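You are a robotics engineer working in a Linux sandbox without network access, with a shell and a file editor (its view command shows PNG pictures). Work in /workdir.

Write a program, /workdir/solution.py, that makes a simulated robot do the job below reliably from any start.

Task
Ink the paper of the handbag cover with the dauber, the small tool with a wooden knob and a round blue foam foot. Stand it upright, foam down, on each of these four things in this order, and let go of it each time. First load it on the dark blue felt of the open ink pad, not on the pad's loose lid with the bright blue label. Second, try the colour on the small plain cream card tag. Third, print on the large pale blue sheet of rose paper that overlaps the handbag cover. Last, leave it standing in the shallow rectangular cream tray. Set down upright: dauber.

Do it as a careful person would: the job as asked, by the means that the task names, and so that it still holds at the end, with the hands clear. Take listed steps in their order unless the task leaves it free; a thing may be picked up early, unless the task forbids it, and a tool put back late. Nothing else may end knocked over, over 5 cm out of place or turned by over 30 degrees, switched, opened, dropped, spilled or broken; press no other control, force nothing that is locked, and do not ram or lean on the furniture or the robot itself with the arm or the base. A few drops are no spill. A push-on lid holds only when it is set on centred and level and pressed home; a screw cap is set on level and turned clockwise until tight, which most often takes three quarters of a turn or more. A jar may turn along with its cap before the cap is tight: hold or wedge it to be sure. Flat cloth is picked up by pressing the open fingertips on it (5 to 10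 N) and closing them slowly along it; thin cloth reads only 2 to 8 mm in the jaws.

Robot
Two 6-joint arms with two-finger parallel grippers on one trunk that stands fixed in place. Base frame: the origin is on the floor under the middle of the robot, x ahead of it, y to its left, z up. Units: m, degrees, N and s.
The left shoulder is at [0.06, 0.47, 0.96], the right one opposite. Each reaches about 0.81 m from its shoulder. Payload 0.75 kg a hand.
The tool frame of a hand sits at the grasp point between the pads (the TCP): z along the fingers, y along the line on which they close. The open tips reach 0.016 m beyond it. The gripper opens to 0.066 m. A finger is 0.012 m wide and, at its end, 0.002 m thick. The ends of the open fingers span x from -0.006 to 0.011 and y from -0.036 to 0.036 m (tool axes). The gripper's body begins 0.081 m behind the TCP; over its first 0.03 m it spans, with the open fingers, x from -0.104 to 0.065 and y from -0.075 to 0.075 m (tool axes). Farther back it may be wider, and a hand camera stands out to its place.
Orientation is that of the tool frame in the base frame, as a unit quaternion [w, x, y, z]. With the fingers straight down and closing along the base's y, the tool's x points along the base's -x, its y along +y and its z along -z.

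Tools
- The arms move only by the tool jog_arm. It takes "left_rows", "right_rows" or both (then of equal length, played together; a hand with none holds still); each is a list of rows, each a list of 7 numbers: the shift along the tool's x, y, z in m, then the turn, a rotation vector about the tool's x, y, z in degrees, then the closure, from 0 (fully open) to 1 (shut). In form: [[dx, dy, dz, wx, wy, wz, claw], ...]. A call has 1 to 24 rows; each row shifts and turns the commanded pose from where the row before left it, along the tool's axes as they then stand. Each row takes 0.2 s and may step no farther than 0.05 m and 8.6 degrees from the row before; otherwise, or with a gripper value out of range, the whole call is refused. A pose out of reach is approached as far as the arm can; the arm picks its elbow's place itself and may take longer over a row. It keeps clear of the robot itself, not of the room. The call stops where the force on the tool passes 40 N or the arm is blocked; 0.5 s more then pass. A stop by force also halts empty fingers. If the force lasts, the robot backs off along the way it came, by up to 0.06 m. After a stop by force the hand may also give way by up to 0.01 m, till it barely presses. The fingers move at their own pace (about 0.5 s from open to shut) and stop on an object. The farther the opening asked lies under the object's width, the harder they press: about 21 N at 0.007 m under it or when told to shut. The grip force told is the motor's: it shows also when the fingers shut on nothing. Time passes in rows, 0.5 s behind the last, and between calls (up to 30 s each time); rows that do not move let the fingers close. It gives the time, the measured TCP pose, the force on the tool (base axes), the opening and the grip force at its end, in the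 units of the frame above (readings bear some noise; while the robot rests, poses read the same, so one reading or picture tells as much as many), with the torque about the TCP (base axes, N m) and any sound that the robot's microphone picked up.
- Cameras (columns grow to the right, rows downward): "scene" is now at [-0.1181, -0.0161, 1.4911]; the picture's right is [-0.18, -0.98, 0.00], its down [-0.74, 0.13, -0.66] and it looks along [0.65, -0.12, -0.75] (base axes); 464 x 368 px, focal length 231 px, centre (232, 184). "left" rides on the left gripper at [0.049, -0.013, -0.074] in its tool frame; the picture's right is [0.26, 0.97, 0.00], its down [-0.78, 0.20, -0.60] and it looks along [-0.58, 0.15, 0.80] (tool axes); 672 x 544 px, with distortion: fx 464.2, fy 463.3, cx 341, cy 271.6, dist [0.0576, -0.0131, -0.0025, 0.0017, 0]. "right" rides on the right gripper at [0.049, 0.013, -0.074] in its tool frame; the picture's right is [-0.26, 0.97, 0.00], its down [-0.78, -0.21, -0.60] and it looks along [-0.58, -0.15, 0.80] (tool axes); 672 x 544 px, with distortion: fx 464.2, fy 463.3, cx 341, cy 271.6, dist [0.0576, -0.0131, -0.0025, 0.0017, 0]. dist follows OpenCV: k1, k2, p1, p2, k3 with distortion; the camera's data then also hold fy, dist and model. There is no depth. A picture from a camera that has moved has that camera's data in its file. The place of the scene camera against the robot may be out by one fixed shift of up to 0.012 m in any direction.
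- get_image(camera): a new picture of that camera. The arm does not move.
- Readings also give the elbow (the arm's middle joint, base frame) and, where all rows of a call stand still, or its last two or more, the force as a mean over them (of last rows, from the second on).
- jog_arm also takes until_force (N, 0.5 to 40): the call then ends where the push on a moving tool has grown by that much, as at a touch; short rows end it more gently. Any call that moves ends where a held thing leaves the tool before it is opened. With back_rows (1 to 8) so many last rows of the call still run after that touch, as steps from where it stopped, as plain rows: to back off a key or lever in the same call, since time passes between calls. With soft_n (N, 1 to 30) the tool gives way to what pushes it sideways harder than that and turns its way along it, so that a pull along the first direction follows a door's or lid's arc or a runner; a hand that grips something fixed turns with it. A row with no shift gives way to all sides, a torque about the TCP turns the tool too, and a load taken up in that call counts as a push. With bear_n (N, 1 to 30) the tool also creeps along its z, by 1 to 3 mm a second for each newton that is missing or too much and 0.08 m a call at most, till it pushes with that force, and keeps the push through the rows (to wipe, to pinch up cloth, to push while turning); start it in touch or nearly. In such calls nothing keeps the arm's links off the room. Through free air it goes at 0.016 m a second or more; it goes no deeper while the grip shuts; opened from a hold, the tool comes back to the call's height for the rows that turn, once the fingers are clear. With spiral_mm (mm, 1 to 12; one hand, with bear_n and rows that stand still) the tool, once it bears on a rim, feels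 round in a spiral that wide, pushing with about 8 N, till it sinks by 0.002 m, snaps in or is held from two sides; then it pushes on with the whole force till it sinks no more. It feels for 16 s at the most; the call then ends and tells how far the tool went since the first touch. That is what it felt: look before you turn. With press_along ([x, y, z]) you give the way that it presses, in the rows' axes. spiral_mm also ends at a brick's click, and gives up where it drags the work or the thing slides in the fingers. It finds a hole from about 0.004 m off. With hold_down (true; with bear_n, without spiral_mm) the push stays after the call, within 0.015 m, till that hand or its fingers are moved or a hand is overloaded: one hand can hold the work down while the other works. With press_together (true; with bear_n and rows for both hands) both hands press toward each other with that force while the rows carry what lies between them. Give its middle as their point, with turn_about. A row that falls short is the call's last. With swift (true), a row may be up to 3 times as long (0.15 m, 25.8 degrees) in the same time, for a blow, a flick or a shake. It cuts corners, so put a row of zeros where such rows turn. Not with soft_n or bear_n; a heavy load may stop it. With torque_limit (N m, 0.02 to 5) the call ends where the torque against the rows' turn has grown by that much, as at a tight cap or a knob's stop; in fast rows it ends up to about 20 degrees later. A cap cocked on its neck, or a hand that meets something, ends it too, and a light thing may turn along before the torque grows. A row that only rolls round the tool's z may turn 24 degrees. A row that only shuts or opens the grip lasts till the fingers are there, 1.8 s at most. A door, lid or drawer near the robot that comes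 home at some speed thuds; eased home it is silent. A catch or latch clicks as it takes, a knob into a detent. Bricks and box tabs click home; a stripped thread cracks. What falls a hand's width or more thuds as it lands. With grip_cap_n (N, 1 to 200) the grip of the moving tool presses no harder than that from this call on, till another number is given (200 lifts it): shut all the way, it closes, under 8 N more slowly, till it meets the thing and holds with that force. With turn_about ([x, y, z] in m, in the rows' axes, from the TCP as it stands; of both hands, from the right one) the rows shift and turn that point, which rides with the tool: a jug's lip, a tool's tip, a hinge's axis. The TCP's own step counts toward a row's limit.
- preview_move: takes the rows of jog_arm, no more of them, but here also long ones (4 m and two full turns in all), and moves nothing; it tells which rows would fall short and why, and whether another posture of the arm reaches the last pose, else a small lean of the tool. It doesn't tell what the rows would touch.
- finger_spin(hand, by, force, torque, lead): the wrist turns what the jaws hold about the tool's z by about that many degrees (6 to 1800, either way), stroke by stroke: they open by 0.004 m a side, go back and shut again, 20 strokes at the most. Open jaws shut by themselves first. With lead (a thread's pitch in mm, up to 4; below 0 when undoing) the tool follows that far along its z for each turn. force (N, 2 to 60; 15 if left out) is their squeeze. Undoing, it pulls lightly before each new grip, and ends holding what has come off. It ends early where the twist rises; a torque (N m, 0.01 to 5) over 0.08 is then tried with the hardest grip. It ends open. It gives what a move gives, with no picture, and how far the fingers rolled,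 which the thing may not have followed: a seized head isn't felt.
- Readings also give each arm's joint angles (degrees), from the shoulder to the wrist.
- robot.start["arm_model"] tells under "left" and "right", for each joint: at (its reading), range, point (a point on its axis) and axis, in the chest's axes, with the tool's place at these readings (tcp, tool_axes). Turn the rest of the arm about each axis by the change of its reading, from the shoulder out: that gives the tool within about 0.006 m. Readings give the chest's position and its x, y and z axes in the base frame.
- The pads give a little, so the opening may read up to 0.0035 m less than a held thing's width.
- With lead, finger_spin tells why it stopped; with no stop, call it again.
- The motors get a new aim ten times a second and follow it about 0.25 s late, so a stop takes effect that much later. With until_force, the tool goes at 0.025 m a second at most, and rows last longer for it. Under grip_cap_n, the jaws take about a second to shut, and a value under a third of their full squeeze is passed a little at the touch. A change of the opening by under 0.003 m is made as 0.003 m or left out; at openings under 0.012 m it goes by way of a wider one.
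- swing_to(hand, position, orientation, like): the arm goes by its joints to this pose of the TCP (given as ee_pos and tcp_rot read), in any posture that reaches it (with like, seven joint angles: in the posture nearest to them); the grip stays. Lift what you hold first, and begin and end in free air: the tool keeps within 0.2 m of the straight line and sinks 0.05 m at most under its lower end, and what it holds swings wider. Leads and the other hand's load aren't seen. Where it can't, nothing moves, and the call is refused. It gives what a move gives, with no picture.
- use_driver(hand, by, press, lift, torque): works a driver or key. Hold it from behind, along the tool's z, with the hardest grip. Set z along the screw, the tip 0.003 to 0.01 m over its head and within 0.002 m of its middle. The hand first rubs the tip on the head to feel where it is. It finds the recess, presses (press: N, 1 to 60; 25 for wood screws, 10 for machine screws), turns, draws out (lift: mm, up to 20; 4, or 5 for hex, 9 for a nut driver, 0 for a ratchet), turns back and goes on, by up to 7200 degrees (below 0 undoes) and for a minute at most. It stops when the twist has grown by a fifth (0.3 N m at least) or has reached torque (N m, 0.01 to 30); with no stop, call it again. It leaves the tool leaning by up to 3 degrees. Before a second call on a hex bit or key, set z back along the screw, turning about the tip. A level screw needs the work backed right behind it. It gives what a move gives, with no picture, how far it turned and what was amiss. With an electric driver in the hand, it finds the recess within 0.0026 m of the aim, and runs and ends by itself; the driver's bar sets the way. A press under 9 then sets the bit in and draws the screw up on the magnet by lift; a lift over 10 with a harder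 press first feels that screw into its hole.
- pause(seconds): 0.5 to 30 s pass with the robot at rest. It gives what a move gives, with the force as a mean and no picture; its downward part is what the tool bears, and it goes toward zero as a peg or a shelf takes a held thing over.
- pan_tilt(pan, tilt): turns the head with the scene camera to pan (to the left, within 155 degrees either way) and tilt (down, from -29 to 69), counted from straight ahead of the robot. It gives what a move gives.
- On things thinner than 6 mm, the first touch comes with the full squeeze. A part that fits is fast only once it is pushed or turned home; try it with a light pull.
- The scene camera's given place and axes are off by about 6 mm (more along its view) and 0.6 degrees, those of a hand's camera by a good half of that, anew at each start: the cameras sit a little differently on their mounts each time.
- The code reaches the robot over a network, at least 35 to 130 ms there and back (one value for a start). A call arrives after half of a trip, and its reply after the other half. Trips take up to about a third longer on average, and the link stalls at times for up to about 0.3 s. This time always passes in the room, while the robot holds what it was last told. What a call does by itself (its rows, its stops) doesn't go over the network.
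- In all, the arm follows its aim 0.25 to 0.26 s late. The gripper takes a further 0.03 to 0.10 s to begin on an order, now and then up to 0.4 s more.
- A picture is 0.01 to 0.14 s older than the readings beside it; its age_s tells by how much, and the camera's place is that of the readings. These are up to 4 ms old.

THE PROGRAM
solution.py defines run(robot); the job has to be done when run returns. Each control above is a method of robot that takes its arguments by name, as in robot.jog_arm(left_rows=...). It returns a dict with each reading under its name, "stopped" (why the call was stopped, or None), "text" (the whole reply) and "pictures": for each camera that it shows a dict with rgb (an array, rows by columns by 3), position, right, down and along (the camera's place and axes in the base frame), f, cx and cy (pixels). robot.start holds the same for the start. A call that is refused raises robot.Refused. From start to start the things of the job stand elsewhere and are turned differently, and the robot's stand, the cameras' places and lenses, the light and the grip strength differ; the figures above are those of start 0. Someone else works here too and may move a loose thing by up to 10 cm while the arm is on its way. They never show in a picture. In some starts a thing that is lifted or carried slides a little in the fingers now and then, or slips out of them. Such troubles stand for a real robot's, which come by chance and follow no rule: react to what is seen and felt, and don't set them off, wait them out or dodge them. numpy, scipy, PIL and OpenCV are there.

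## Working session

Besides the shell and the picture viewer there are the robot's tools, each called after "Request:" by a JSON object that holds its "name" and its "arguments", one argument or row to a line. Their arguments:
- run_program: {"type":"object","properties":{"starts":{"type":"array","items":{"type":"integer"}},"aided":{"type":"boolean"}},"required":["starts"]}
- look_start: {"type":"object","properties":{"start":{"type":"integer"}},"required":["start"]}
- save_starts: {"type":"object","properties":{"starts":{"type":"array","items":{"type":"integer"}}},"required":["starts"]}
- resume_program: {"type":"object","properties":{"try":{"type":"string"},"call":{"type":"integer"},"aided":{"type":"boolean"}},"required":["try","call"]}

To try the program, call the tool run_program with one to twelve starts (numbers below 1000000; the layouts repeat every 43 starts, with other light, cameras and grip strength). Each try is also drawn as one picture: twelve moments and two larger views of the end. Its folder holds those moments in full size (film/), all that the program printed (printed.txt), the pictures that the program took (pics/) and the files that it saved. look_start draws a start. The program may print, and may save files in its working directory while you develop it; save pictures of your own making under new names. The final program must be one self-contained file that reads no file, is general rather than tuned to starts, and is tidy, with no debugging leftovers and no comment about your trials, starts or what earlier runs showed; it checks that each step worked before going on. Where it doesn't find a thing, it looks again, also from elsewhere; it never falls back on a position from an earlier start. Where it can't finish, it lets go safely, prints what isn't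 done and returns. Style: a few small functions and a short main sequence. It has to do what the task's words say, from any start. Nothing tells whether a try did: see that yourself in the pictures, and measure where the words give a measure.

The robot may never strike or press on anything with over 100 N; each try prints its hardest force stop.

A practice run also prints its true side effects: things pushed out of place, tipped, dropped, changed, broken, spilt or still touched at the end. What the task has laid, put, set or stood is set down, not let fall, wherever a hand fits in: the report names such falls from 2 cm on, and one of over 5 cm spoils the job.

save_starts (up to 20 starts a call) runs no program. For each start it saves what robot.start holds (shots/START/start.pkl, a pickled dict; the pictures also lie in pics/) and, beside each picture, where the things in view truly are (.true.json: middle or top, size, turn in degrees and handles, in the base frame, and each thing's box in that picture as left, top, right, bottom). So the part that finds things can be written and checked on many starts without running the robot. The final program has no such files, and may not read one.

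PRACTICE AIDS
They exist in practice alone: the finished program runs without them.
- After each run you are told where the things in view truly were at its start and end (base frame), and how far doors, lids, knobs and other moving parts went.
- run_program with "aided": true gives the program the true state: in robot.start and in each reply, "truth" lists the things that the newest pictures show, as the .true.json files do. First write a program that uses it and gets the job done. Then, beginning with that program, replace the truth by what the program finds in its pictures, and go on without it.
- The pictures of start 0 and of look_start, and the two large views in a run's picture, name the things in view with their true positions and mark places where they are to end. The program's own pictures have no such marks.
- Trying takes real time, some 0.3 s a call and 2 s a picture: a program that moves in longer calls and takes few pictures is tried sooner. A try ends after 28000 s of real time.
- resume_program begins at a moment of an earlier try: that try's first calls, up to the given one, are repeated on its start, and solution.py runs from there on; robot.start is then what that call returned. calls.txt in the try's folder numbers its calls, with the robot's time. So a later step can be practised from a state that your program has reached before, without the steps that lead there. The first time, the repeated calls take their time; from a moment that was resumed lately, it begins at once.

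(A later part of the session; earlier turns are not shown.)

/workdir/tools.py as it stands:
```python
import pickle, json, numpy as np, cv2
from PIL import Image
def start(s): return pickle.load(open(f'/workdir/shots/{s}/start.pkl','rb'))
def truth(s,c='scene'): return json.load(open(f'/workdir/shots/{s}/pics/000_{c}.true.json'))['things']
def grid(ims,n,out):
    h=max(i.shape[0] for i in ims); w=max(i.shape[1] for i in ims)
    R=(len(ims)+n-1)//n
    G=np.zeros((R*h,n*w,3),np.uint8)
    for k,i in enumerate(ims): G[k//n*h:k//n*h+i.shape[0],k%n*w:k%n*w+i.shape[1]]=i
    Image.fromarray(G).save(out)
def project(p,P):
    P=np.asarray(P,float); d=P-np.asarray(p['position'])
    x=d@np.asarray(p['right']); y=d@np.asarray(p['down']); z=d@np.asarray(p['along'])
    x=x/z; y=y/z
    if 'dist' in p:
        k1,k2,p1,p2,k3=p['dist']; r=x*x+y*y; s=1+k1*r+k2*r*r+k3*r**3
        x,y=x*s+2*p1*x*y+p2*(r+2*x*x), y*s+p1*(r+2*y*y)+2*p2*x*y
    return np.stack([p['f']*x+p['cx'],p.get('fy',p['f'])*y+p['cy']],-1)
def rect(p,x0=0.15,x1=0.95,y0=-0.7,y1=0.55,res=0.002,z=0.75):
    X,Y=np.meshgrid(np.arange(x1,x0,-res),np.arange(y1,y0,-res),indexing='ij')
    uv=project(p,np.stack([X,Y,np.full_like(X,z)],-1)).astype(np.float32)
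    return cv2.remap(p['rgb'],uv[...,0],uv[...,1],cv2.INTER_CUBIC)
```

View /workdir/tmp/a.png

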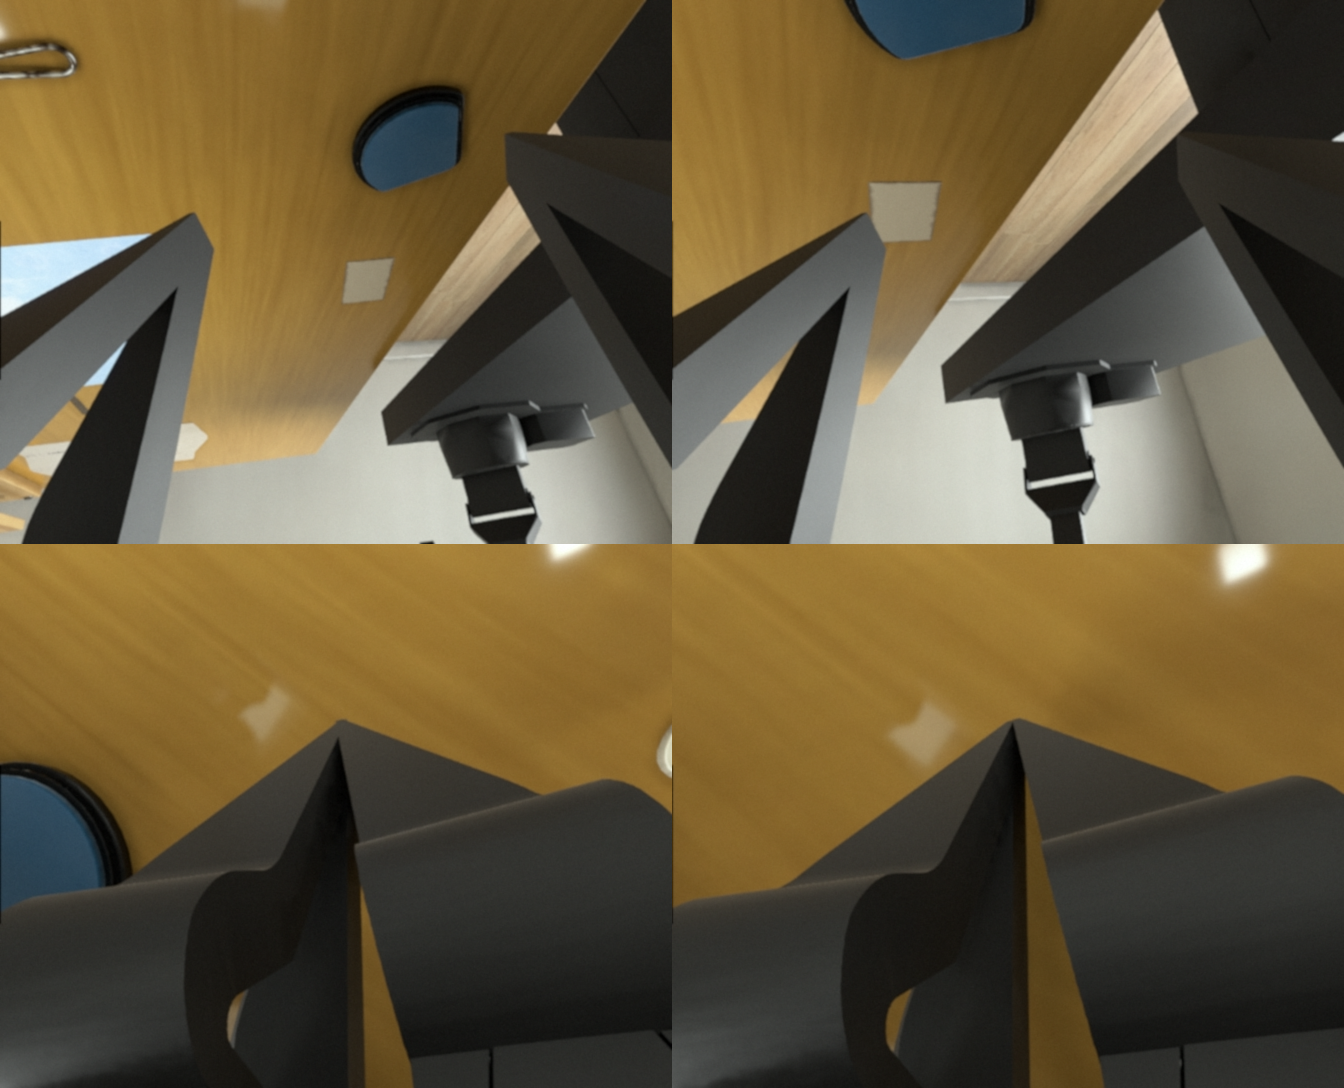

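```bash
cd /workdir; cat >> tools.py <<'E'
from scipy.spatial.transform import Rotation as Rot
def pose(r,h):
    q=r[h+'_tcp_rot']; return np.array(r[h+'_ee_pos']),Rot.from_quat([q[1],q[2],q[3],q[0]])
def ori(az,tilt,up=False):
    a,t=np.radians([az,tilt]); z=np.array([np.sin(t)*np.cos(a),np.sin(t)*np.sin(a),-np.cos(t)])
    y=np.array([-np.sin(a),np.cos(a),0])*(-1 if up else 1)
    return Rot.from_matrix(np.c_[np.cross(y,z),y,z])
def ray(p,uv):
    K=np.array([[p['f'],0,p['cx']],[0,p.get('fy',p['f']),p['cy']],[0,0,1]])
    n=cv2.undistortPoints(np.array(uv,float).reshape(-1,1,2),K,np.array(p.get('dist',[0]*5),float)).reshape(-1,2)
    d=np.c_[n,np.ones(len(n))]@np.array([p['right'],p['down'],p['along']])
    return d/np.linalg.norm(d,axis=1)[:,None]
def fk(m,q):
    R=Rot.identity(); t=np.zeros(3)
    for a,p,at,v in zip(m['axis'],m['point'],m['at'],q):
        r=Rot.from_rotvec(np.array(a)*np.radians(v-at)); p=np.array(p)
        t=t+R.apply(p-r.apply(p)); R=R*r
    return R.apply(m['tcp'])+t+[0,0,.96], R*Rot.from_matrix(np.array(m['tool_axes']).T)
E
python3 - <<'E'
from tools import *
from scipy.optimize import least_squares
import re
log=pickle.load(open('runs/006_start10/log.pkl','rb'))
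m=start(10)['arm_model']['right']
L=[l for l in open('runs/006_start10/out.txt') if l[0]=='s']
rs=[r for t,r in log if 'time_s' in r]
Rc=ori(55,35,True)
for l,r in list(zip(L,rs))[2:40]:
    c=np.array([float(v) for v in re.search(r'\[(.*?)\]',l).group(1).split()])/1000
    q=np.array(r['right_joint angles'])
    def f(x):
        p,R=fk(m,x); return np.r_[p-c,(R*Rc.inv()).as_rotvec()*.2,1e-3*x[2]]
    s=least_squares(f,q).x
    print(c,np.round(s[[0,1,3]],1),np.round((q-s)[[0,1,3,4,5,6]],1), np.round((fk(m,q)[0]-r['right_ee_pos'])*1000,1))
P=[r['pictures']['right'] for t,r in log if t=='img']
for uv0,uv1 in [((389,443),(947-672,402)),((382,411),(942-672,366))]:
  for k,uv in enumerate((uv0,uv1)):
    d=ray(P[k],[uv])[0]; o=P[k]['position']
    print([np.round(o+d*(y-o[1])/d[1],3) for y in (.55,.6,.65)])
# camera in tool frame
for s in range(0,30,5):
    d=start(s)
    for h in ('left','right'):
        p,R=pose(d,h); c=d['pictures'][h]
        print(h,np.round(R.inv().apply(c['position']-p)*1000,1),np.round(R.inv().apply(c['along']),3),np.round(R.inv().apply(c['right']),3),c['cx'],c['cy'],c['dist'][0])
print(m['range'],start(10)['arm_model']['left']['axis'],m['axis'],m['at'])
E
```

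```text
[ 0.6  -0.12  0.95] [28.4 40.7 55.9] [ 0.1  0.6  0.4 -0.2  0.4 -0.1] [ 0.4 -0.4 -0.2]
[ 0.6  -0.12  0.95] [28.4 40.7 55.9] [ 0.1  0.6  0.4 -0.2  0.1 -0.1] [-0.3  0.4  0. ]
[ 0.6  -0.12  0.92] [28.4 42.  59.5] [ 0.   0.4 -0.2 -0.3  0.3  0.2] [ 0.1 -0.2 -0.6]
[ 0.6  -0.12  0.92] [28.4 42.  59.5] [ 0.   0.4 -0.2 -0.3  0.2  0.2] [ 0.5 -0.3  0.4]
[ 0.6  -0.12  0.95] [28.4 40.7 55.9] [ 0.   1.7  1.1  0.  -0.3 -0.3] [ 0.2 -0.3 -0.2]
[ 0.6  -0.12  0.95] [28.4 40.7 55.9] [ 0.   1.7  1.   0.  -0.3 -0.3] [ 0.4 -0.3 -0.1]
[ 0.6  -0.12  0.95] [28.4 40.7 55.9] [ 0.   1.7  0.9  0.  -0.3 -0.2] [ 0.6 -0.2 -0.2]
[ 0.6   -0.12   0.955] [28.4 40.6 55.2] [ 0.   1.7  1.1  0.  -0.4 -0.2] [ 0.4 -0.1  0.7]
[ 0.6  -0.12  0.96] [28.4 40.5 54.5] [ 0.   1.8  0.8  0.  -0.3 -0.2] [ 0.5 -0.   0.7]
[ 0.6   -0.12   0.955] [28.4 40.6 55.2] [ 0.   1.7  0.1 -0.2  0.1  0.1] [ 0.5 -0.1  0.6]
[ 0.6  -0.12  0.95] [28.4 40.7 55.9] [ 0.   1.6 -0.1 -0.3  0.2  0.2] [-0.1 -0.2  0.1]
[ 0.6   -0.12   0.945] [28.4 40.9 56.6] [ 0.   1.4  0.  -0.3  0.2  0.2] [ 0.1 -0.1  0.1]
[ 0.6  -0.12  0.94] [28.4 41.1 57.2] [ 0.   1.2  0.2 -0.3  0.1  0.2] [ 0.3 -0.3  0.3]
[ 0.6   -0.12   0.935] [28.4 41.3 57.8] [ 0.   1.   0.2 -0.2  0.1  0.2] [-0.3 -0.1 -0.1]
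[ 0.6  -0.12  0.93] [28.4 41.5 58.4] [ 0.   0.8  0.1 -0.2  0.2  0.1] [ 0.1 -0.1  0.4]
[ 0.605 -0.12   0.93 ] [28.1 42.6 56.4] [ 0.1  0.3  1.2 -0.  -0.5 -0.1] [ 0.5 -0.2  0.1]
[ 0.61 -0.12  0.93] [27.9 43.8 54.2] [ 0.1  0.4  0.9  0.  -0.3 -0.2] [ 0.1  0.3 -0.3]
[ 0.605 -0.12   0.93 ] [28.1 42.6 56.4] [-0.1  1.6 -0.2 -0.1  0.2 -0.1] [0.2 0.1 0.1]
[ 0.6  -0.12  0.93] [28.4 41.5 58.4] [-0.1  2.7 -0.2 -0.2  0.3  0.1] [-0.2  0.1  0.1]
[ 0.598 -0.12   0.93 ] [28.5 41.1 59.2] [-0.2  3.1 -0.5 -0.3  0.5  0.1] [ 0.  -0.3 -0.3]
[ 0.598 -0.115  0.93 ] [28.9 41.7 58.1] [-0.   2.5  0.6 -0.   0.  -0. ] [0.4 0.2 0.1]
[ 0.598 -0.11   0.93 ] [29.4 42.3 57. ] [-0.1  1.9  0.6  0.  -0.1 -0.1] [ 0.3  0.1 -0.6]
[ 0.598 -0.115  0.93 ] [28.9 41.7 58.1] [ 0.3  2.4 -0.6 -0.4  0.3  0.5] [-0.   0.4  0.6]
[ 0.598 -0.117  0.93 ] [28.8 41.4 58.6] [ 0.2  2.7 -0.7 -0.4  0.5  0.5] [-0.3  0.1  0. ]
[ 0.598 -0.119  0.93 ] [28.6 41.2 59. ] [ 0.1  2.9 -0.5 -0.3  0.4  0.3] [0.1 0.4 0.2]
[ 0.448 -0.149  0.93 ] [ 35.2  14.  104.5] [ 0.   2.9 -0.9 -0.5  0.3  0.4] [ 0.5 -0.1 -0.3]
[ 0.448 -0.149  0.83 ] [ 35.2  25.3 109.7] [-0.1  0.  -0.  -0.2  0.3 -0.1] [-0.1 -0.   0.2]
[ 0.448 -0.149  0.83 ] [ 35.2  25.3 109.7] [-0.2  0.2 -0.  -0.1  0.   0.1] [ 0.7 -0.1  0.6]
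[ 0.448 -0.149  0.78 ] [ 35.2  32.4 110. ] [-0.2 -0.   0.  -0.8  0.   0.8] [ 0.5 -0.4  0.4]
[ 0.448 -0.149  0.777] [ 35.2  32.9 109.9] [-0.1  0.   0.1 -0.  -0.   0.1] [0.  0.1 0.2]
[ 0.448 -0.149  0.774] [ 35.2  33.3 109.9] [-0.1 -0.   0.1 -0.1 -0.   0.2] [0.2 0.5 0.3]
[ 0.448 -0.149  0.771] [ 35.2  33.8 109.9] [ 0.   0.   0.2 -0.3 -0.   0.4] [-0.5 -0.1 -0.9]
[ 0.448 -0.149  0.768] [ 35.2  34.2 109.8] [ 0.   0.1  0.3 -1.2 -0.   1.3] [-0.2 -0.2 -0.3]
[ 0.448 -0.149  0.765] [ 35.2  34.7 109.8] [ 0.   0.2  0.2 -0.7 -0.   0.8] [ 0.2  0.4 -0.1]
[ 0.448 -0.149  0.762] [ 35.2  35.2 109.7] [ 0.  -0.2  0.3 -0.6 -0.1  0.7] [0.1 0.2 0.1]
[ 0.448 -0.149  0.759] [ 35.2  35.6 109.6] [ 0.  -0.4  0.3 -0.8 -0.   1. ] [-0.1  0.  -0.5]
[ 0.448 -0.149  0.756] [ 35.2  36.1 109.5] [ 0.  -0.8  0.3 -0.7  0.   0.9] [0.2 0.2 0. ]
[ 0.448 -0.149  0.753] [ 35.2  36.6 109.5] [ 0.  -1.2  0.3 -0.7  0.1  0.9] [-0.2 -0.  -0.2]
[array([0.122, 0.55 , 0.784]), array([0.101, 0.6  , 0.771]), array([0.08 , 0.65 , 0.758])]
[array([0.125, 0.55 , 0.805]), array([0.106, 0.6  , 0.795]), array([0.088, 0.65 , 0.786])]
[array([0.126, 0.55 , 0.725]), array([0.105, 0.6  , 0.708]), array([0.084, 0.65 , 0.692])]
[array([0.129, 0.55 , 0.746]), array([0.111, 0.6  , 0.733]), array([0.093, 0.65 , 0.719])]
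left [ 47.9 -13.2 -73.9] [-0.576  0.153  0.803] [ 0.256  0.967 -0.001] 341.0 271.6 0.0576
right [ 49.2  12.7 -74.3] [-0.577 -0.154  0.802] [-0.256  0.967  0.001] 341.0 271.6 0.0576
left [ 48.  -12.9 -73.9] [-0.577  0.152  0.803] [0.255 0.967 0.001] 341.0 271.6 0.0576
right [ 48.6  12.5 -74. ] [-0.576 -0.153  0.803] [-0.255  0.967  0.002] 341.0 271.6 0.0576
left [ 47.8 -12.9 -73.1] [-0.577  0.154  0.802] [ 0.258  0.966 -0.   ] 341.0 271.6 0.0576
right [ 48.7  12.8 -74.3] [-0.578 -0.152  0.802] [-0.254  0.967  0.001] 341.0 271.6 0.0576
left [ 48.2 -13.3 -74.1] [-0.577  0.153  0.803] [ 0.256  0.967 -0.001] 341.0 271.6 0.0576
right [ 49.2  13.1 -74.3] [-0.578 -0.153  0.802] [-0.258  0.966 -0.002] 341.0 271.6 0.0576
left [ 48.7 -12.5 -74.1] [-0.577  0.155  0.802] [ 0.258  0.966 -0.   ] 341.0 271.6 0.0576
right [ 48.3  12.7 -74.3] [-0.577 -0.15   0.803] [-0.254  0.967 -0.001] 341.0 271.6 0.0576
left [ 48.5 -12.6 -74. ] [-0.576  0.154  0.803] [ 0.256  0.967 -0.002] 341.0 271.6 0.0576
right [ 45.4  12.2 -70. ] [-0.578 -0.152  0.802] [-0.257  0.966 -0.001] 341.0 271.6 0.0576
[[-175.0, 175.0], [-104.0, 70.0], [0.0, 0.0], [2.0, 178.0], [-175.0, 175.0], [-105.0, 126.0], [-175.0, 175.0]] [[0.0, 0.0, -1.0], [0.7934, 0.6088, 0.0], [0.0, 0.0, 0.0], [0.7934, 0.6088, 0.0], [-0.6086, 0.7931, 0.0231], [0.7934, 0.6087, 0.0002], [0.0093, -0.0126, 0.9999]] [[0.0, 0.0, 1.0], [-0.6339, 0.7734, 0.0], [0.0, 0.0, 0.0], [-0.6339, 0.7734, 0.0], [0.7664, 0.6281, 0.1345], [-0.6337, 0.7736, -0.0019], [-0.0051, -0.0066, -1.0]] [39.34, 2.36, 0.0, 79.91, -0.11, 98.2, 39.32]
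```

```bash
cd /workdir; python3 - <<'E'
from tools import *
p=start(1)['pictures']['scene']
Image.fromarray(cv2.resize(p['rgb'][230:368,30:200],None,fx=5,fy=5,interpolation=cv2.INTER_CUBIC)).save('tmp/a.png')
for z in (.78,.8,.82,.84,.86):
    print(z,(project(p,[[.06,.47,z]])-[30,230])*5)
E
cat > motion.py <<'E'
import cv2
import numpy as np
from scipy.spatial.transform import Rotation

UP = np.array([0.0, 0.0, 1.0])


class Trouble(Exception):
    """A step did not work out."""


def turn(vector):
    return cv2.Rodrigues(np.asarray(vector, float))[0]


def turn_between(first, second):
    return Rotation.from_matrix(second @ first.T).as_rotvec()


def tool_axes(heading, lean):
    """Fingers leaning toward a heading (degrees); the camera is on top for a positive lean."""
    return turn(UP * np.radians(heading)) @ turn([0, -np.radians(lean), 0]) @ np.diag([1.0, -1.0, -1.0])


class Arm:
    def __init__(self, robot, name):
        self.robot, self.name = robot, name
        self.side = 1 if name == "right" else -1
        self.model = {key: np.array(value, float) for key, value in robot.start["arm_model"][name].items()}
        self.chest = np.array(robot.start["chest position"])
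        self.shoulder = self.chest + self.model["point"][1]
        self.lag = np.zeros((2, 7))
        self.closure = 0.0
        self.read(robot.start)
        self.aim = self.pos, self.axes

    def read(self, reply):
        self.pos = np.array(reply[self.name + "_ee_pos"])
        self.axes = Rotation.from_quat(np.roll(reply[self.name + "_tcp_rot"], -1)).as_matrix()
        self.joints = np.array(reply[self.name + "_joint angles"])
        self.force = np.array(reply[self.name + "_force"])
        self.width = reply[self.name + "_gripper_width"]
        self.reply = reply

    def forward(self, joints):
        """Tool position, tool axes and Jacobian (per degree) at these joint angles."""
        spin, shift, hinges, pivots = np.eye(3), self.chest, [], []
        for axis, point, angle in zip(self.model["axis"], self.model["point"], joints - self.model["at"]):
            hinges.append(spin @ axis)
            pivots.append(shift + spin @ point)
            spin = spin @ turn(axis * np.radians(angle))
            shift = pivots[-1] - spin @ point
        pos = shift + spin @ self.model["tcp"]
        jacobian = np.radians(np.hstack([np.cross(hinges, pos - np.array(pivots)), hinges]).T)
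        return pos, spin @ self.model["tool_axes"].T, jacobian

    def inverse(self, pos, axes, joints):
        """The joint angles near the given ones that reach a pose, or None."""
        for _ in range(40):
            at, facing, jacobian = self.forward(joints)
            miss = np.r_[pos - at, turn_between(facing, axes)]
            if np.abs(miss).max() < 1e-4:
                low, high = self.model["range"].T
                return joints if np.all((joints > low - 0.1) & (joints < high + 0.1)) else None
            step = np.linalg.lstsq(jacobian, miss, rcond=1e-6)[0]
            joints = joints + step / max(1, np.abs(step).max() / 15)
        return None

    def posture(self, pos, axes):
        """Elbow-up joint angles for a pose, or None."""
        wrist = pos - 0.2 * axes[:, 2] - self.shoulder
        bearing = np.arctan2(wrist[1], wrist[0])
        bend = 2 * np.degrees(np.arccos(min(np.linalg.norm(wrist) / 0.606, 1)))
        pitch = bend / 2 - np.degrees(np.arctan2(wrist[2], np.hypot(*wrist[:2])))
        forearm = turn(UP * bearing) @ turn([0, np.radians(pitch), 0])
        a, b, c = Rotation.from_matrix(forearm.T @ axes @ turn([0, -np.pi / 2, 0])).as_euler("XYX", degrees=True)
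        guess = np.array([self.side * np.degrees(bearing), 78.7 + pitch - bend, 0, bend + 11.3, self.side * a, b, self.side * c])
        self.guess = guess
        return self.inverse(pos, axes, guess) if bend > 10 else None

    def facing(self, pos, lean):
        """Tool axes for work at a place: turned inward, the more so the nearer it is."""
        dx, dy = pos[:2] - self.shoulder[:2]
        inward = np.interp(np.hypot(dx, dy), [0.25, 0.6], [70, 20])
        return tool_axes(np.degrees(np.arctan2(dy, dx)) + self.side * inward, lean)

    def swing(self, pos, axes):
        joints = self.posture(pos, axes)
        if joints is None:
            raise Trouble("out of reach")
        quaternion = np.roll(Rotation.from_matrix(axes).as_quat(), 1)
        self.read(self.robot.swing_to(hand=self.name, position=list(pos), orientation=list(quaternion), like=list(joints)))
        self.aim = pos, axes

    def play(self, aims, **options):
        rows = []
        for pos, axes in aims:
            at, facing = self.aim
            shift, spin = pos - at, turn_between(facing, axes)
            count = int(max(np.linalg.norm(shift) / 0.048, np.linalg.norm(spin) / 0.145)) + 1
            for k in range(count):
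                here = turn(spin * k / count) @ facing
                rows.append([*(shift @ here / count), *np.degrees(spin @ here / count), self.closure])
            self.aim = pos, axes
        for first in range(0, len(rows), 24):
            reply = self.robot.jog_arm(**{self.name + "_rows": rows[first:first + 24]}, **options)
            self.read(reply)
            if reply["stopped"]:
                self.aim = self.pos, self.axes
                raise Trouble(reply["stopped"])

    def move(self, pos, axes=None, speed=0.12):
        """Go along a straight line, leading each joint by the lag that it has shown in that direction."""
        axes = self.axes if axes is None else axes
        shift, spin = pos - self.pos, turn_between(self.axes, axes)
        count = int(max(np.linalg.norm(shift) / (0.2 * speed), np.linalg.norm(spin) / 0.1)) + 1
        joints = self.inverse(self.pos, self.axes, self.joints)
        aimed = self.inverse(*self.aim, joints)
        lag = np.zeros(7) if aimed is None else joints - aimed
        aims, run = [], np.zeros(7)
        for k in range(1, count + 1):
            ahead = self.inverse(self.pos + shift * k / count, turn(spin * k / count) @ self.axes, joints)
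            if ahead is None:
                raise Trouble("out of reach")
            step = ahead - joints
            run = np.where(run * step > 0, run + step, step)
            lag = np.where(np.abs(run) > 0.1, np.where(run > 0, *self.lag), lag)
            aims.append(self.forward(ahead - lag)[:2])
            joints = ahead
        self.play(aims)
        seen = np.clip(self.joints - (joints - lag), -4, 4) * [1, 1, 0, 1, 0, 0, 0]
        self.lag[0] = np.where(run > 4, seen, self.lag[0])
        self.lag[1] = np.where(run < -4, seen, self.lag[1])

    def grip(self, width):
        self.closure = float(np.clip(1 - width / 0.066, 0, 1))
        self.play([self.aim] * 3)
E
cat > aided_main.py <<'E'
import pickle
LOG=[]
def run(robot):
    out=open('out.txt','w')
    def say(*a): print(*a,file=out,flush=True)
    arms={n:Arm(robot,n) for n in ('left','right')}
    T={}
    def img(c,tag,arm=None):
        r=robot.get_image(camera=c)
        p=r['pictures'][c]; p['jpg']=None
        LOG.append((tag,c,p,r['truth'],None if arm is None else (arm.pos,arm.axes,arm.width)))
        note(r); return r
    def note(r):
        for t in r['truth']:
            c=np.array(t.get('centre',t.get('top')))
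            if t['name']=='card tag' and c[1]<-0.3: continue
            T[t['name']]=c
            if t['name']=='ink dauber': T['tilt']=t['tilt']
    note(robot.start)
    def go(arm,p,R=None,tag='',**k):
        arm.move(p,R,**k); say(arm.name,tag,arm.reply['time_s'],np.round(p*1000),'err',np.round((arm.pos-p)*1000,1),'F',arm.force,'w',arm.width,'lag',np.round(arm.lag[:,[0,1,3]].ravel(),1),arm.joints)
    def park(a):
        p=np.array([0.36,-a.side*0.52,1.0]); a.swing(p,a.facing(p,35))
    def leg(arm,dest,name):
        img('scene','scene')
        d=T['ink dauber']+[0,0,0.02]
        lean=35 if max(np.linalg.norm((x-arm.shoulder)[:2]) for x in (d,dest))<0.68 else 43
        R=arm.facing(d,lean)
        mid=arm.shoulder+(d-arm.shoulder)*0.8; mid[2]=0.97
        if np.linalg.norm(arm.pos-d)>0.2: arm.swing(mid,R)
        arm.grip(0.05)
        go(arm,d+UP*0.09,R,'hover'); img(arm.name,'hover',arm)
        d=T['ink dauber']+[0,0,0.02]; R=arm.facing(d,lean)
        go(arm,d+UP*0.04,R,'low'); img(arm.name,'low',arm)
        go(arm,d,R,'at',speed=0.06); img(arm.name,'at',arm)
        arm.grip(0); say('grip',arm.width); img(arm.name,'grip',arm)
        go(arm,d+UP*0.045,R,'lift',speed=0.06); img(arm.name,'lift',arm)
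        say(T['ink dauber'],T['tilt'])
        e=dest+UP*0.053; R=arm.facing(e,lean)
        go(arm,e+UP*0.045,R,'over'); img(arm.name,'over '+name,arm); say(T['ink dauber'],T['tilt'])
        go(arm,e+UP*0.018,R,'near',speed=0.06); img(arm.name,'near '+name,arm); say(T['ink dauber'],T['tilt'])
        f0=None
        for k in range(12):
            arm.play([(arm.aim[0]-UP*0.003,arm.aim[1])]*3)
            f0=arm.force[2] if f0 is None else f0
            say('  down',np.round(arm.pos*1000,1),np.round((arm.pos-arm.aim[0])*1000,1),arm.force,arm.width)
            if arm.force[2]>f0+6: break
        img(arm.name,'down '+name,arm); say(T['ink dauber'],T['tilt'])
        arm.grip(0.05)
        go(arm,arm.pos+UP*0.07,R,'off',speed=0.08); img(arm.name,'off '+name,arm); say('RESULT',name,T['ink dauber']-dest,T['tilt'])
    L,R_=arms['left'],arms['right']
    try:
        for a in arms.values(): park(a)
        for a in arms.values():
            p=a.pos.copy()
            for d in ([0.08,a.side*0.1,-0.05],[0,0,0.02]):
                go(a,p+d,None,'cal')
        def at(n,z):
            p=T[n].copy(); p[2]=z; return p
        leg(R_,at('ink pad',0.762),'pad'); park(R_)
        leg(L,at('card tag',0.75),'tag')
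        leg(L,at('rose paper',0.751),'paper')
        cands=[np.array([x,y,0.75]) for x in np.arange(0.3,0.47,0.02) for y in np.arange(-0.1,0.1,0.02)]
        rest=max(cands,key=lambda c:min(np.linalg.norm((c-T[n])[:2]) for n in ('ink pad','card tag','scrap tray','rose paper','brayer')))
        leg(L,rest,'rest'); park(L)
        leg(R_,at('scrap tray',0.753),'tray'); park(R_)
        img('scene','scene')
    except (Trouble,robot.Refused) as e:
        say('TROUBLE',e); print('TROUBLE',e)
        img('scene','scene');img('left','x',L);img('right','x',R_)
    finally:
        pickle.dump(LOG,open('log.pkl','wb'))
E
cat motion.py aided_main.py > solution.py; python3 - <<'E'
from tools import start
from motion import *
class Rb: start=start(10)
for n in ('left','right'):
    a=Arm(Rb,n)
    for p in ([.6,-.2,.8],[.25,-.36,.8],[.25,-.15,.8],[.36,-.52,1.0],[.7,-.23,.8],[.7,-.23,.89]):
        p=np.array(p)*[1,a.side,1]; q=a.posture(p,a.facing(p,35)); print(n,p,np.round(a.guess), None if q is None else np.round(q))
E
```

```text
0.78 [[401.04553059 335.94854586]]
0.8 [[388.41223624 325.97872146]]
0.82 [[375.24365946 315.5864679 ]]
0.84 [[361.50504341 304.74435611]]
0.86 [[347.15855559 293.4225298 ]]
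left [0.6 0.2 0.8] [ 22.  43.   0.  81.  32.  27. 130.] [ 22.  44.  -0.  81.  32.  26. 130.]
left [0.25 0.36 0.8 ] [ -1.   8.   0. 151.  55.  44.  31.] [ -1.  10.   0. 151.  56.  43.  29.]
left [0.25 0.15 0.8 ] [ 43.  19.   0. 128.  64.  37.  56.] [ 43.  20.  -0. 128.  65.  36.  55.]
left [0.36 0.52 1.  ] [-32. -14.   0. 123.  37.  71.  83.] [-32. -13.   0. 123.  37.  71.  83.]
left [0.7  0.23 0.8 ] [ 17.  61.   0.  47.  20.  42. 145.] [ 17.  61.   0.  47.  21.  42. 144.]
left [0.7  0.23 0.89] [ 17.  54.   0.  42.  17.  53. 150.] [ 17.  54.   0.  42.  17.  52. 149.]
right [ 0.6 -0.2  0.8] [ 22.  43.   0.  81.  32.  27. 130.] [ 22.  44.   0.  81.  32.  26. 130.]
right [ 0.25 -0.36  0.8 ] [ -1.   8.   0. 151.  55.  44.  31.] [ -1.  10.  -0. 151.  56.  43.  29.]
right [ 0.25 -0.15  0.8 ] [ 43.  19.   0. 128.  64.  37.  56.] [ 43.  20.   0. 128.  65.  36.  55.]
right [ 0.36 -0.52  1.  ] [-32. -14.   0. 123.  37.  71.  83.] [-31. -13.   0. 123.  37.  71.  83.]
right [ 0.7  -0.23  0.8 ] [ 17.  61.   0.  47.  20.  42. 145.] [ 17.  61.  -0.  47.  21.  42. 144.]
right [ 0.7  -0.23  0.89] [ 17.  54.   0.  42.  17.  53. 150.] [ 17.  54.  -0.  42.  17.  52. 149.]
```

View /workdir/tmp/a.png

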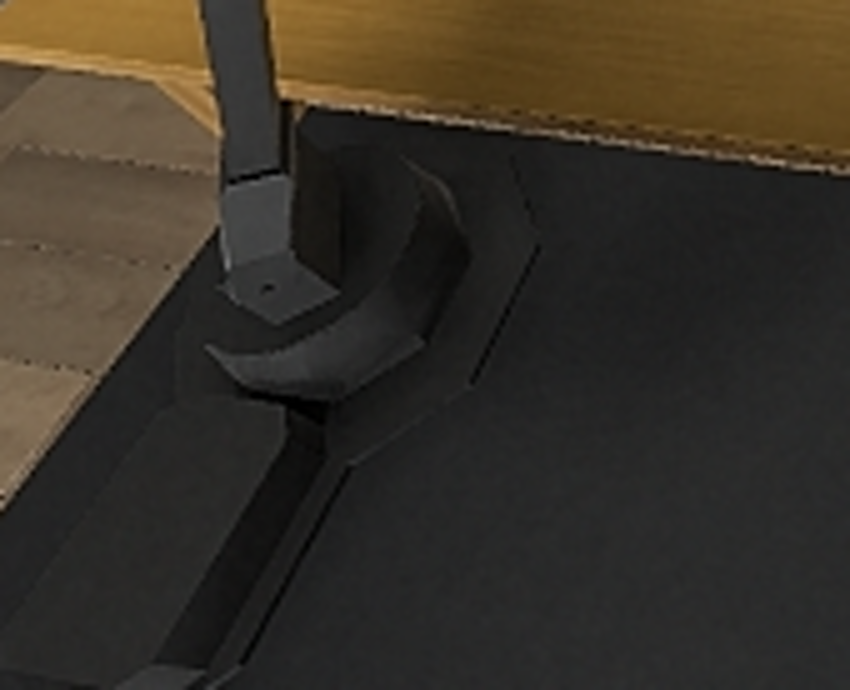

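Request:
{"name": "run_program", "arguments": {
  "starts": [10,9],
  "aided": true
}}

```text
start 10: the program ran to its end; ended at 159 s after 159 calls; force stops 0; side effects: none; picture: runs/007_start10/film.png
truly, at the start (base frame, m): ink dauber middle [0.6, -0.201, 0.783], turned -163.0 degrees; ink pad middle [0.336, -0.055, 0.756], turned -109.0 degrees; card tag middle [0.32, 0.143, 0.75], turned 8.0 degrees; rose paper middle [0.618, 0.147, 0.751], its own corners [[0.502, 0.203, 0.75], [0.527, 0.057, 0.75], [0.734, 0.092, 0.75], [0.709, 0.238, 0.751]], 100% lying open; scrap tray top [0.371, -0.368, 0.753], turned 160.0 degrees; scrap tray middle [0.371, -0.368, 0.762], turned -112.0 degrees; bone folder middle [0.535, -0.284, 0.753], turned -76.0 degrees; handbag cover middle [0.641, 0.175, 0.75], turned -80.0 degrees; handbag cover spine middle [0.63, 0.238, 0.751], turned to -0.4 degrees (shut 90.0, open 0.0); handbag cover back panel middle [0.619, 0.297, 0.757], turned to -7.8 degrees (shut 90.0, open 0.0); brayer middle [0.597, -0.09, 0.753], turned -78.0 degrees; handbag cover flap middle [0.615, 0.322, 0.75], turned to 90.3 degrees (shut 90.0, open 0.0); brayer roller middle [0.647, -0.079, 0.761], turned to 0.0 degrees (shut 0.0, open 360.0)
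truly, at the end (base frame, m): ink dauber middle [0.375, -0.366, 0.787], turned -106.0 degrees; ink pad middle [0.337, -0.055, 0.756], turned -109.0 degrees; card tag middle [0.319, 0.143, 0.75], turned 8.0 degrees; rose paper middle [0.615, 0.148, 0.751], its own corners [[0.5, 0.203, 0.75], [0.524, 0.057, 0.75], [0.731, 0.092, 0.75], [0.707, 0.238, 0.751]], 100% lying open; scrap tray top [0.371, -0.368, 0.753], turned 160.0 degrees; scrap tray middle [0.371, -0.368, 0.762], turned -112.0 degrees; card tag middle [0.565, -0.485, 0.75], turned -84.0 degrees; card tag middle [0.56, -0.65, 0.75], turned -81.0 degrees; eraser middle [0.595, -0.405, 0.756], turned -20.0 degrees; bare handbag cover middle [0.58, 0.676, 0.75], turned -92.0 degrees; bone folder middle [0.535, -0.284, 0.753], turned -76.0 degrees; emery board middle [0.675, 0.456, 0.751], turned -89.0 degrees; bare handbag cover spine middle [0.582, 0.74, 0.75], turned to 0.0 degrees (shut 90.0, open 0.0); rubber stamp middle [0.64, -0.325, 0.763], turned -78.0 degrees; handbag cover back panel middle [0.619, 0.296, 0.757], turned to -7.9 degrees (shut 90.0, open 0.0); green card leaf middle [0.71, -0.522, 0.764], turned to 158.0 degrees (shut 180.0, open 0.0)
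truly, parts that move: handbag cover spine turns from 90 (shut) to 0 (open) degrees: -0.4 at the start, -0.4 to -0.3 on the way, -0.3 at the end; handbag cover back panel turns from 90 (shut) to 0 (open) degrees: -7.8 at the start, -7.9 to -7.8 on the way, -7.9 at the end; handbag cover flap turns from 90 (shut) to 0 (open) degrees: 90.3 at the start, 90.3 to 90.3 on the way, 90.3 at the end; brayer roller turns from 0 (shut) to 360 (open) degrees: 0 at the start, 0 to 0 on the way, 0 at the end; bare handbag cover spine turns from 90 (shut) to 0 (open) degrees: 0 at the start, 0 to 0 on the way, 0 at the end; bare handbag cover back panel turns from 90 (shut) to 0 (open) degrees: 0 at the start, 0 to 0 on the way, 0 at the end; green card leaf turns from 180 (shut) to 0 (open) degrees: 158 at the start, 158 to 158 on the way, 158 at the end; yellow card leaf turns from 180 (shut) to 0 (open) degrees: 158 at the start, 158 to 158 on the way, 158 at the end

start 9: the program ran to its end; ended at 169 s after 161 calls; force stops 0; side effects: none; picture: runs/007_start9/film.png
truly, at the start (base frame, m): ink dauber middle [0.639, -0.229, 0.783], turned -2.0 degrees; ink pad middle [0.415, -0.048, 0.756], turned 10.0 degrees; card tag middle [0.231, 0.153, 0.75], turned 120.0 degrees; rose paper middle [0.568, 0.197, 0.751], its own corners [[0.452, 0.253, 0.75], [0.477, 0.107, 0.75], [0.684, 0.142, 0.75], [0.659, 0.288, 0.751]], 100% lying open; scrap tray top [0.285, -0.283, 0.753], turned -22.0 degrees; scrap tray middle [0.285, -0.283, 0.762], turned 66.0 degrees; bone folder middle [0.485, -0.234, 0.753], turned -76.0 degrees; brayer middle [0.547, -0.04, 0.753], turned -78.0 degrees; brayer roller middle [0.597, -0.029, 0.761], turned to 0.0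 degrees (shut 0.0, open 360.0); handbag cover middle [0.591, 0.225, 0.75], turned -80.0 degrees; handbag cover spine middle [0.58, 0.288, 0.751], turned to -0.4 degrees (shut 90.0, open 0.0); rubber stamp middle [0.59, -0.275, 0.763], turned -78.0 degrees; handbag cover back panel middle [0.569, 0.347, 0.757], turned to -7.8 degrees (shut 90.0, open 0.0); pencil middle [0.657, -0.015, 0.754], turned -62.0 degrees; eraser middle [0.545, -0.355, 0.756], turned -20.0 degrees
truly, at the end (base frame, m): ink dauber middle [0.282, -0.279, 0.787], turned 53.0 degrees; ink pad middle [0.415, -0.048, 0.756], turned 10.0 degrees; card tag middle [0.231, 0.153, 0.75], turned 120.0 degrees; rose paper middle [0.568, 0.197, 0.751], its own corners [[0.451, 0.252, 0.75], [0.477, 0.106, 0.75], [0.684, 0.143, 0.75], [0.658, 0.289, 0.751]], 100% lying open; scrap tray top [0.285, -0.283, 0.753], turned -22.0 degrees; card tag middle [0.51, -0.6, 0.75], turned -81.0 degrees; card tag middle [0.515, -0.435, 0.75], turned -84.0 degrees; scrap tray middle [0.285, -0.283, 0.762], turned 66.0 degrees; eraser middle [0.545, -0.355, 0.756], turned -20.0 degrees; emery board middle [0.625, 0.506, 0.751], turned -89.0 degrees; bare handbag cover middle [0.53, 0.726, 0.75], turned -92.0 degrees; handbag cover back panel middle [0.569, 0.347, 0.757], turned to -7.9 degrees (shut 90.0, open 0.0); green card leaf middle [0.66, -0.472, 0.764], turned to 158.0 degrees (shut 180.0, open 0.0); yellow card leaf middle [0.665, -0.597, 0.764], turned to 158.0 degrees (shut 180.0, open 0.0); bone folder middle [0.485, -0.234, 0.753], turned -76.0 degrees; bare handbag cover spine middle [0.532, 0.79, 0.75], turned to 0.0 degrees (shut 90.0, open 0.0)
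truly, parts that move: brayer roller turns from 0 (shut) to 360 (open) degrees: 0 at the start, 0 to 0 on the way, 0 at the end; handbag cover spine turns from 90 (shut) to 0 (open) degrees: -0.4 at the start, -0.4 to -0.3 on the way, -0.3 at the end; handbag cover back panel turns from 90 (shut) to 0 (open) degrees: -7.8 at the start, -7.9 to -7.8 on the way, -7.9 at the end; bare handbag cover spine turns from 90 (shut) to 0 (open) degrees: 0 at the start, 0 to 0 on the way, 0 at the end; green card leaf turns from 180 (shut) to 0 (open) degrees: 158 at the start, 158 to 158 on the way, 158 at the end; yellow card leaf turns from 180 (shut) to 0 (open) degrees: 158 at the start, 158 to 158 on the way, 158 at the end
```

```bash
cd /workdir; cut -c1-125 runs/007_start10/out.txt | head -48; grep -h RESULT runs/007_start*/out.txt; cat > sheet.py <<'E'
import sys
from tools import *
log=pickle.load(open(sys.argv[1]+'/log.pkl','rb'))
tags=sys.argv[2].split(',')
ims=[]
for t,c,p,tr,a in log:
    if t.split()[0] in tags:
        im=cv2.resize(p['rgb'],None,fx=.5,fy=.5,interpolation=cv2.INTER_AREA); cv2.putText(im,t,(4,14),0,.5,(255,255,255)); ims.append(im)
grid(ims,len(tags),'tmp/a.png')
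E
python3 sheet.py runs/007_start10 hover,low,at,over,near,off
```

```text
left cal 6.4 [440. 420. 943.] err [-5.   1.4 -5.7] F [-11.4  -0.9   0. ] w 0.066 lag [-0.4  0.3  0.   0.   0.   0. ] [ -8.2  
left cal 8.3 [ 360.  520. 1013.] err [ -1.1  -2.1 -12. ] F [ 0.2 -2.1 -8.8] w 0.066 lag [-0.4  0.3  0.   0.3  1.5  0. ] [-30.
right cal 10.1 [ 440. -420.  943.] err [-4.9 -1.4 -4.3] F [-12.6   0.5  -0.1] w 0.066 lag [-0.4  0.1  0.   0.   0.   0. ] [ -
right cal 12.1 [ 360. -520. 1013.] err [ -1.3   2.7 -11.9] F [ 2.1  0.1 -8.5] w 0.066 lag [-0.4  0.1  0.   0.4  1.4  0. ] [-3
right hover 17.2 [ 600. -201.  893.] err [-5.  -1.6 -5. ] F [-17.6  -7.4  -0.8] w 0.05 lag [-0.4 -0.   0.   0.4  1.4  0.7] [ 
right low 18.4 [ 600. -201.  843.] err [-2.  -0.4 -4.1] F [2.5 0.2 5.2] w 0.05 lag [-0.4  0.3  0.   0.4  1.4  0.7] [ 22.   39
right at 19.7 [ 600. -201.  803.] err [-1.1  0.8  0.5] F [3.5 1.1 5.3] w 0.05 lag [-0.4  0.3  0.   0.4  1.4  0.7] [ 22.   43.
grip 0.0224
right lift 22.6 [ 600. -201.  848.] err [ -3.2   0.6 -15.3] F [-0.7 -0.2 -8.9] w 0.0224 lag [-0.4  0.3  0.   0.4  3.   0.7] [
[ 0.601 -0.205  0.814] 8
right over 25.9 [336. -55. 860.] err [0.9 1.8 5.3] F [10.9 12.4 -6.4] w 0.0224 lag [-0.2  0.3 -0.4  0.4  2.6  0.7] [ 47.4  23
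[ 0.343 -0.054  0.849] 7
right near 27.1 [336. -55. 833.] err [ 0.3 -4.  -0.1] F [1.  0.9 6.3] w 0.0224 lag [-0.2  0.3 -0.4  0.4  2.6  0.7] [ 46.8  26
[ 0.343 -0.06   0.816] 8
  down [335.9 -59.9 827.8] [-2.1 -1.7 -3. ] [-2.3 -4.5  5.5] 0.0224
  down [336.1 -59.5 826.1] [-1.9 -1.3 -1.7] [1.2 1.  6.1] 0.0224
  down [336.4 -59.6 822.1] [-1.6 -1.4 -2.7] [-0.1 -1.   5.6] 0.0224
  down [336.3 -59.4 820.2] [-1.7 -1.2 -1.6] [-0.2 -0.5  5.9] 0.0224
  down [336.3 -60.1 815. ] [-1.7 -1.9 -3.8] [-2.6 -4.1  5. ] 0.0224
  down [336.7 -59.6 813.7] [-1.3 -1.4 -2.1] [-3.5 -4.4  6.2] 0.0224
  down [336.7 -58.8 813.5] [-1.3 -0.6  0.7] [-3.9 -4.6  9. ] 0.0224
  down [336.7 -56.8 812.9] [-1.3  1.4  3.1] [-5.4 -6.9 10.5] 0.0224
  down [336.4 -55.6 813. ] [-1.6  2.6  6.2] [-6.7 -7.7 14.4] 0.0224
[ 0.344 -0.058  0.797] 6
right off 40.8 [337. -58. 874.] err [ 4.2 -1.4  2. ] F [-1.   0.2 -8.6] w 0.0496 lag [-0.2  0.3 -0.4  0.4  2.4  0.7] [ 46.5  
RESULT pad [ 0.003 -0.003  0.033] 0
left hover 48.8 [339. -58. 905.] err [-2.   4.  -5.9] F [-10.7  16.2  -1. ] w 0.05 lag [-0.4  0.3  0.   0.3  1.5  0.9] [ 57.5
left low 49.9 [339. -58. 855.] err [-0.8 -0.1  0.1] F [ 3.1 -3.   6.3] w 0.05 lag [-0.4  0.4  0.   0.3  1.5  0.9] [ 57.5  37.
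left at 51.3 [339. -58. 815.] err [-1.1  0.1  0.6] F [ 0.9 -1.1  5. ] w 0.05 lag [-0.4  0.5  0.   0.3  1.5  0.9] [ 57.5  41.3
grip 0.0194
left lift 54.2 [339. -58. 860.] err [ -3.2   0.3 -10. ] F [ 0.6 -0.8 -9.3] w 0.019 lag [-0.4  0.5  0.   0.3  2.4  0.9] [ 57.6
[ 0.331 -0.056  0.832] 1
left over 56.7 [320. 143. 848.] err [ 1.7 -1.2  2.9] F [11.3 -9.6 -6.1] w 0.019 lag [-0.4  0.5 -0.   0.4  2.   0.9] [ 37.9  1
[0.313 0.138 0.839] 4
left near 58.0 [320. 143. 821.] err [ 1.2 -0.4  4.4] F [ 3.7 -2.1  5.1] w 0.019 lag [-0.4 -0.1 -0.   0.4  2.   0.9] [ 37.8  2
[0.313 0.137 0.814] 4
  down [321.5 143.2 821. ] [-1.8 -1.2 -0.2] [ 0.9 -0.7  5.8] 0.019
  down [322.5 143.8 817.5] [-0.8 -0.6 -0.7] [ 0.3 -0.8  4.5] 0.019
  down [322.2 144.1 814.1] [-1.1 -0.3 -1.1] [0.5 0.5 6.2] 0.019
  down [322.8 144.3 811.5] [-0.5 -0.1 -0.7] [ 1.6 -0.9  5. ] 0.019
  down [322.5 144.5 807.5] [-0.8  0.1 -1.7] [ 0.3 -0.5  4.9] 0.019
  down [323.  144.2 805.3] [-0.3 -0.2 -0.9] [ 4.3 -2.1  5.7] 0.019
  down [322.7 144.8 801.4] [-0.6  0.4 -1.8] [ 1.7 -1.   5.7] 0.019
  down [322.9 144.6 798.7] [-0.4  0.2 -1.5] [1.3 0.2 5.4] 0.019
  down [322.9 144.8 796.4] [-0.4  0.4 -0.8] [1.2 0.3 5.5] 0.019
  down [322.6 144.1 794. ] [-0.7 -0.3 -0.2] [-0.2  0.9  7.8] 0.019
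  down [322.1 142.5 793.5] [-1.2 -1.9  2.3] [-2.   1.7  9.8] 0.0187
  down [321.8 141.5 791.7] [-1.5 -2.9  3.5] [-2.9  1.  11.6] 0.0184
RESULT pad [ 0.003 -0.003  0.033] 0
RESULT tag [-0.008 -0.008  0.033] 0
RESULT paper [-0.011  0.004  0.033] 0
RESULT rest [-0.01  -0.005  0.033] 0
RESULT tray [0.004 0.002 0.034] 0
RESULT pad [0.    0.003 0.033] 0
RESULT tag [0.001 0.    0.033] 0
RESULT paper [ 0.    -0.002  0.033] 0
RESULT rest [ 0.002 -0.001  0.033] 0
RESULT tray [-0.003  0.004  0.034] 0
```

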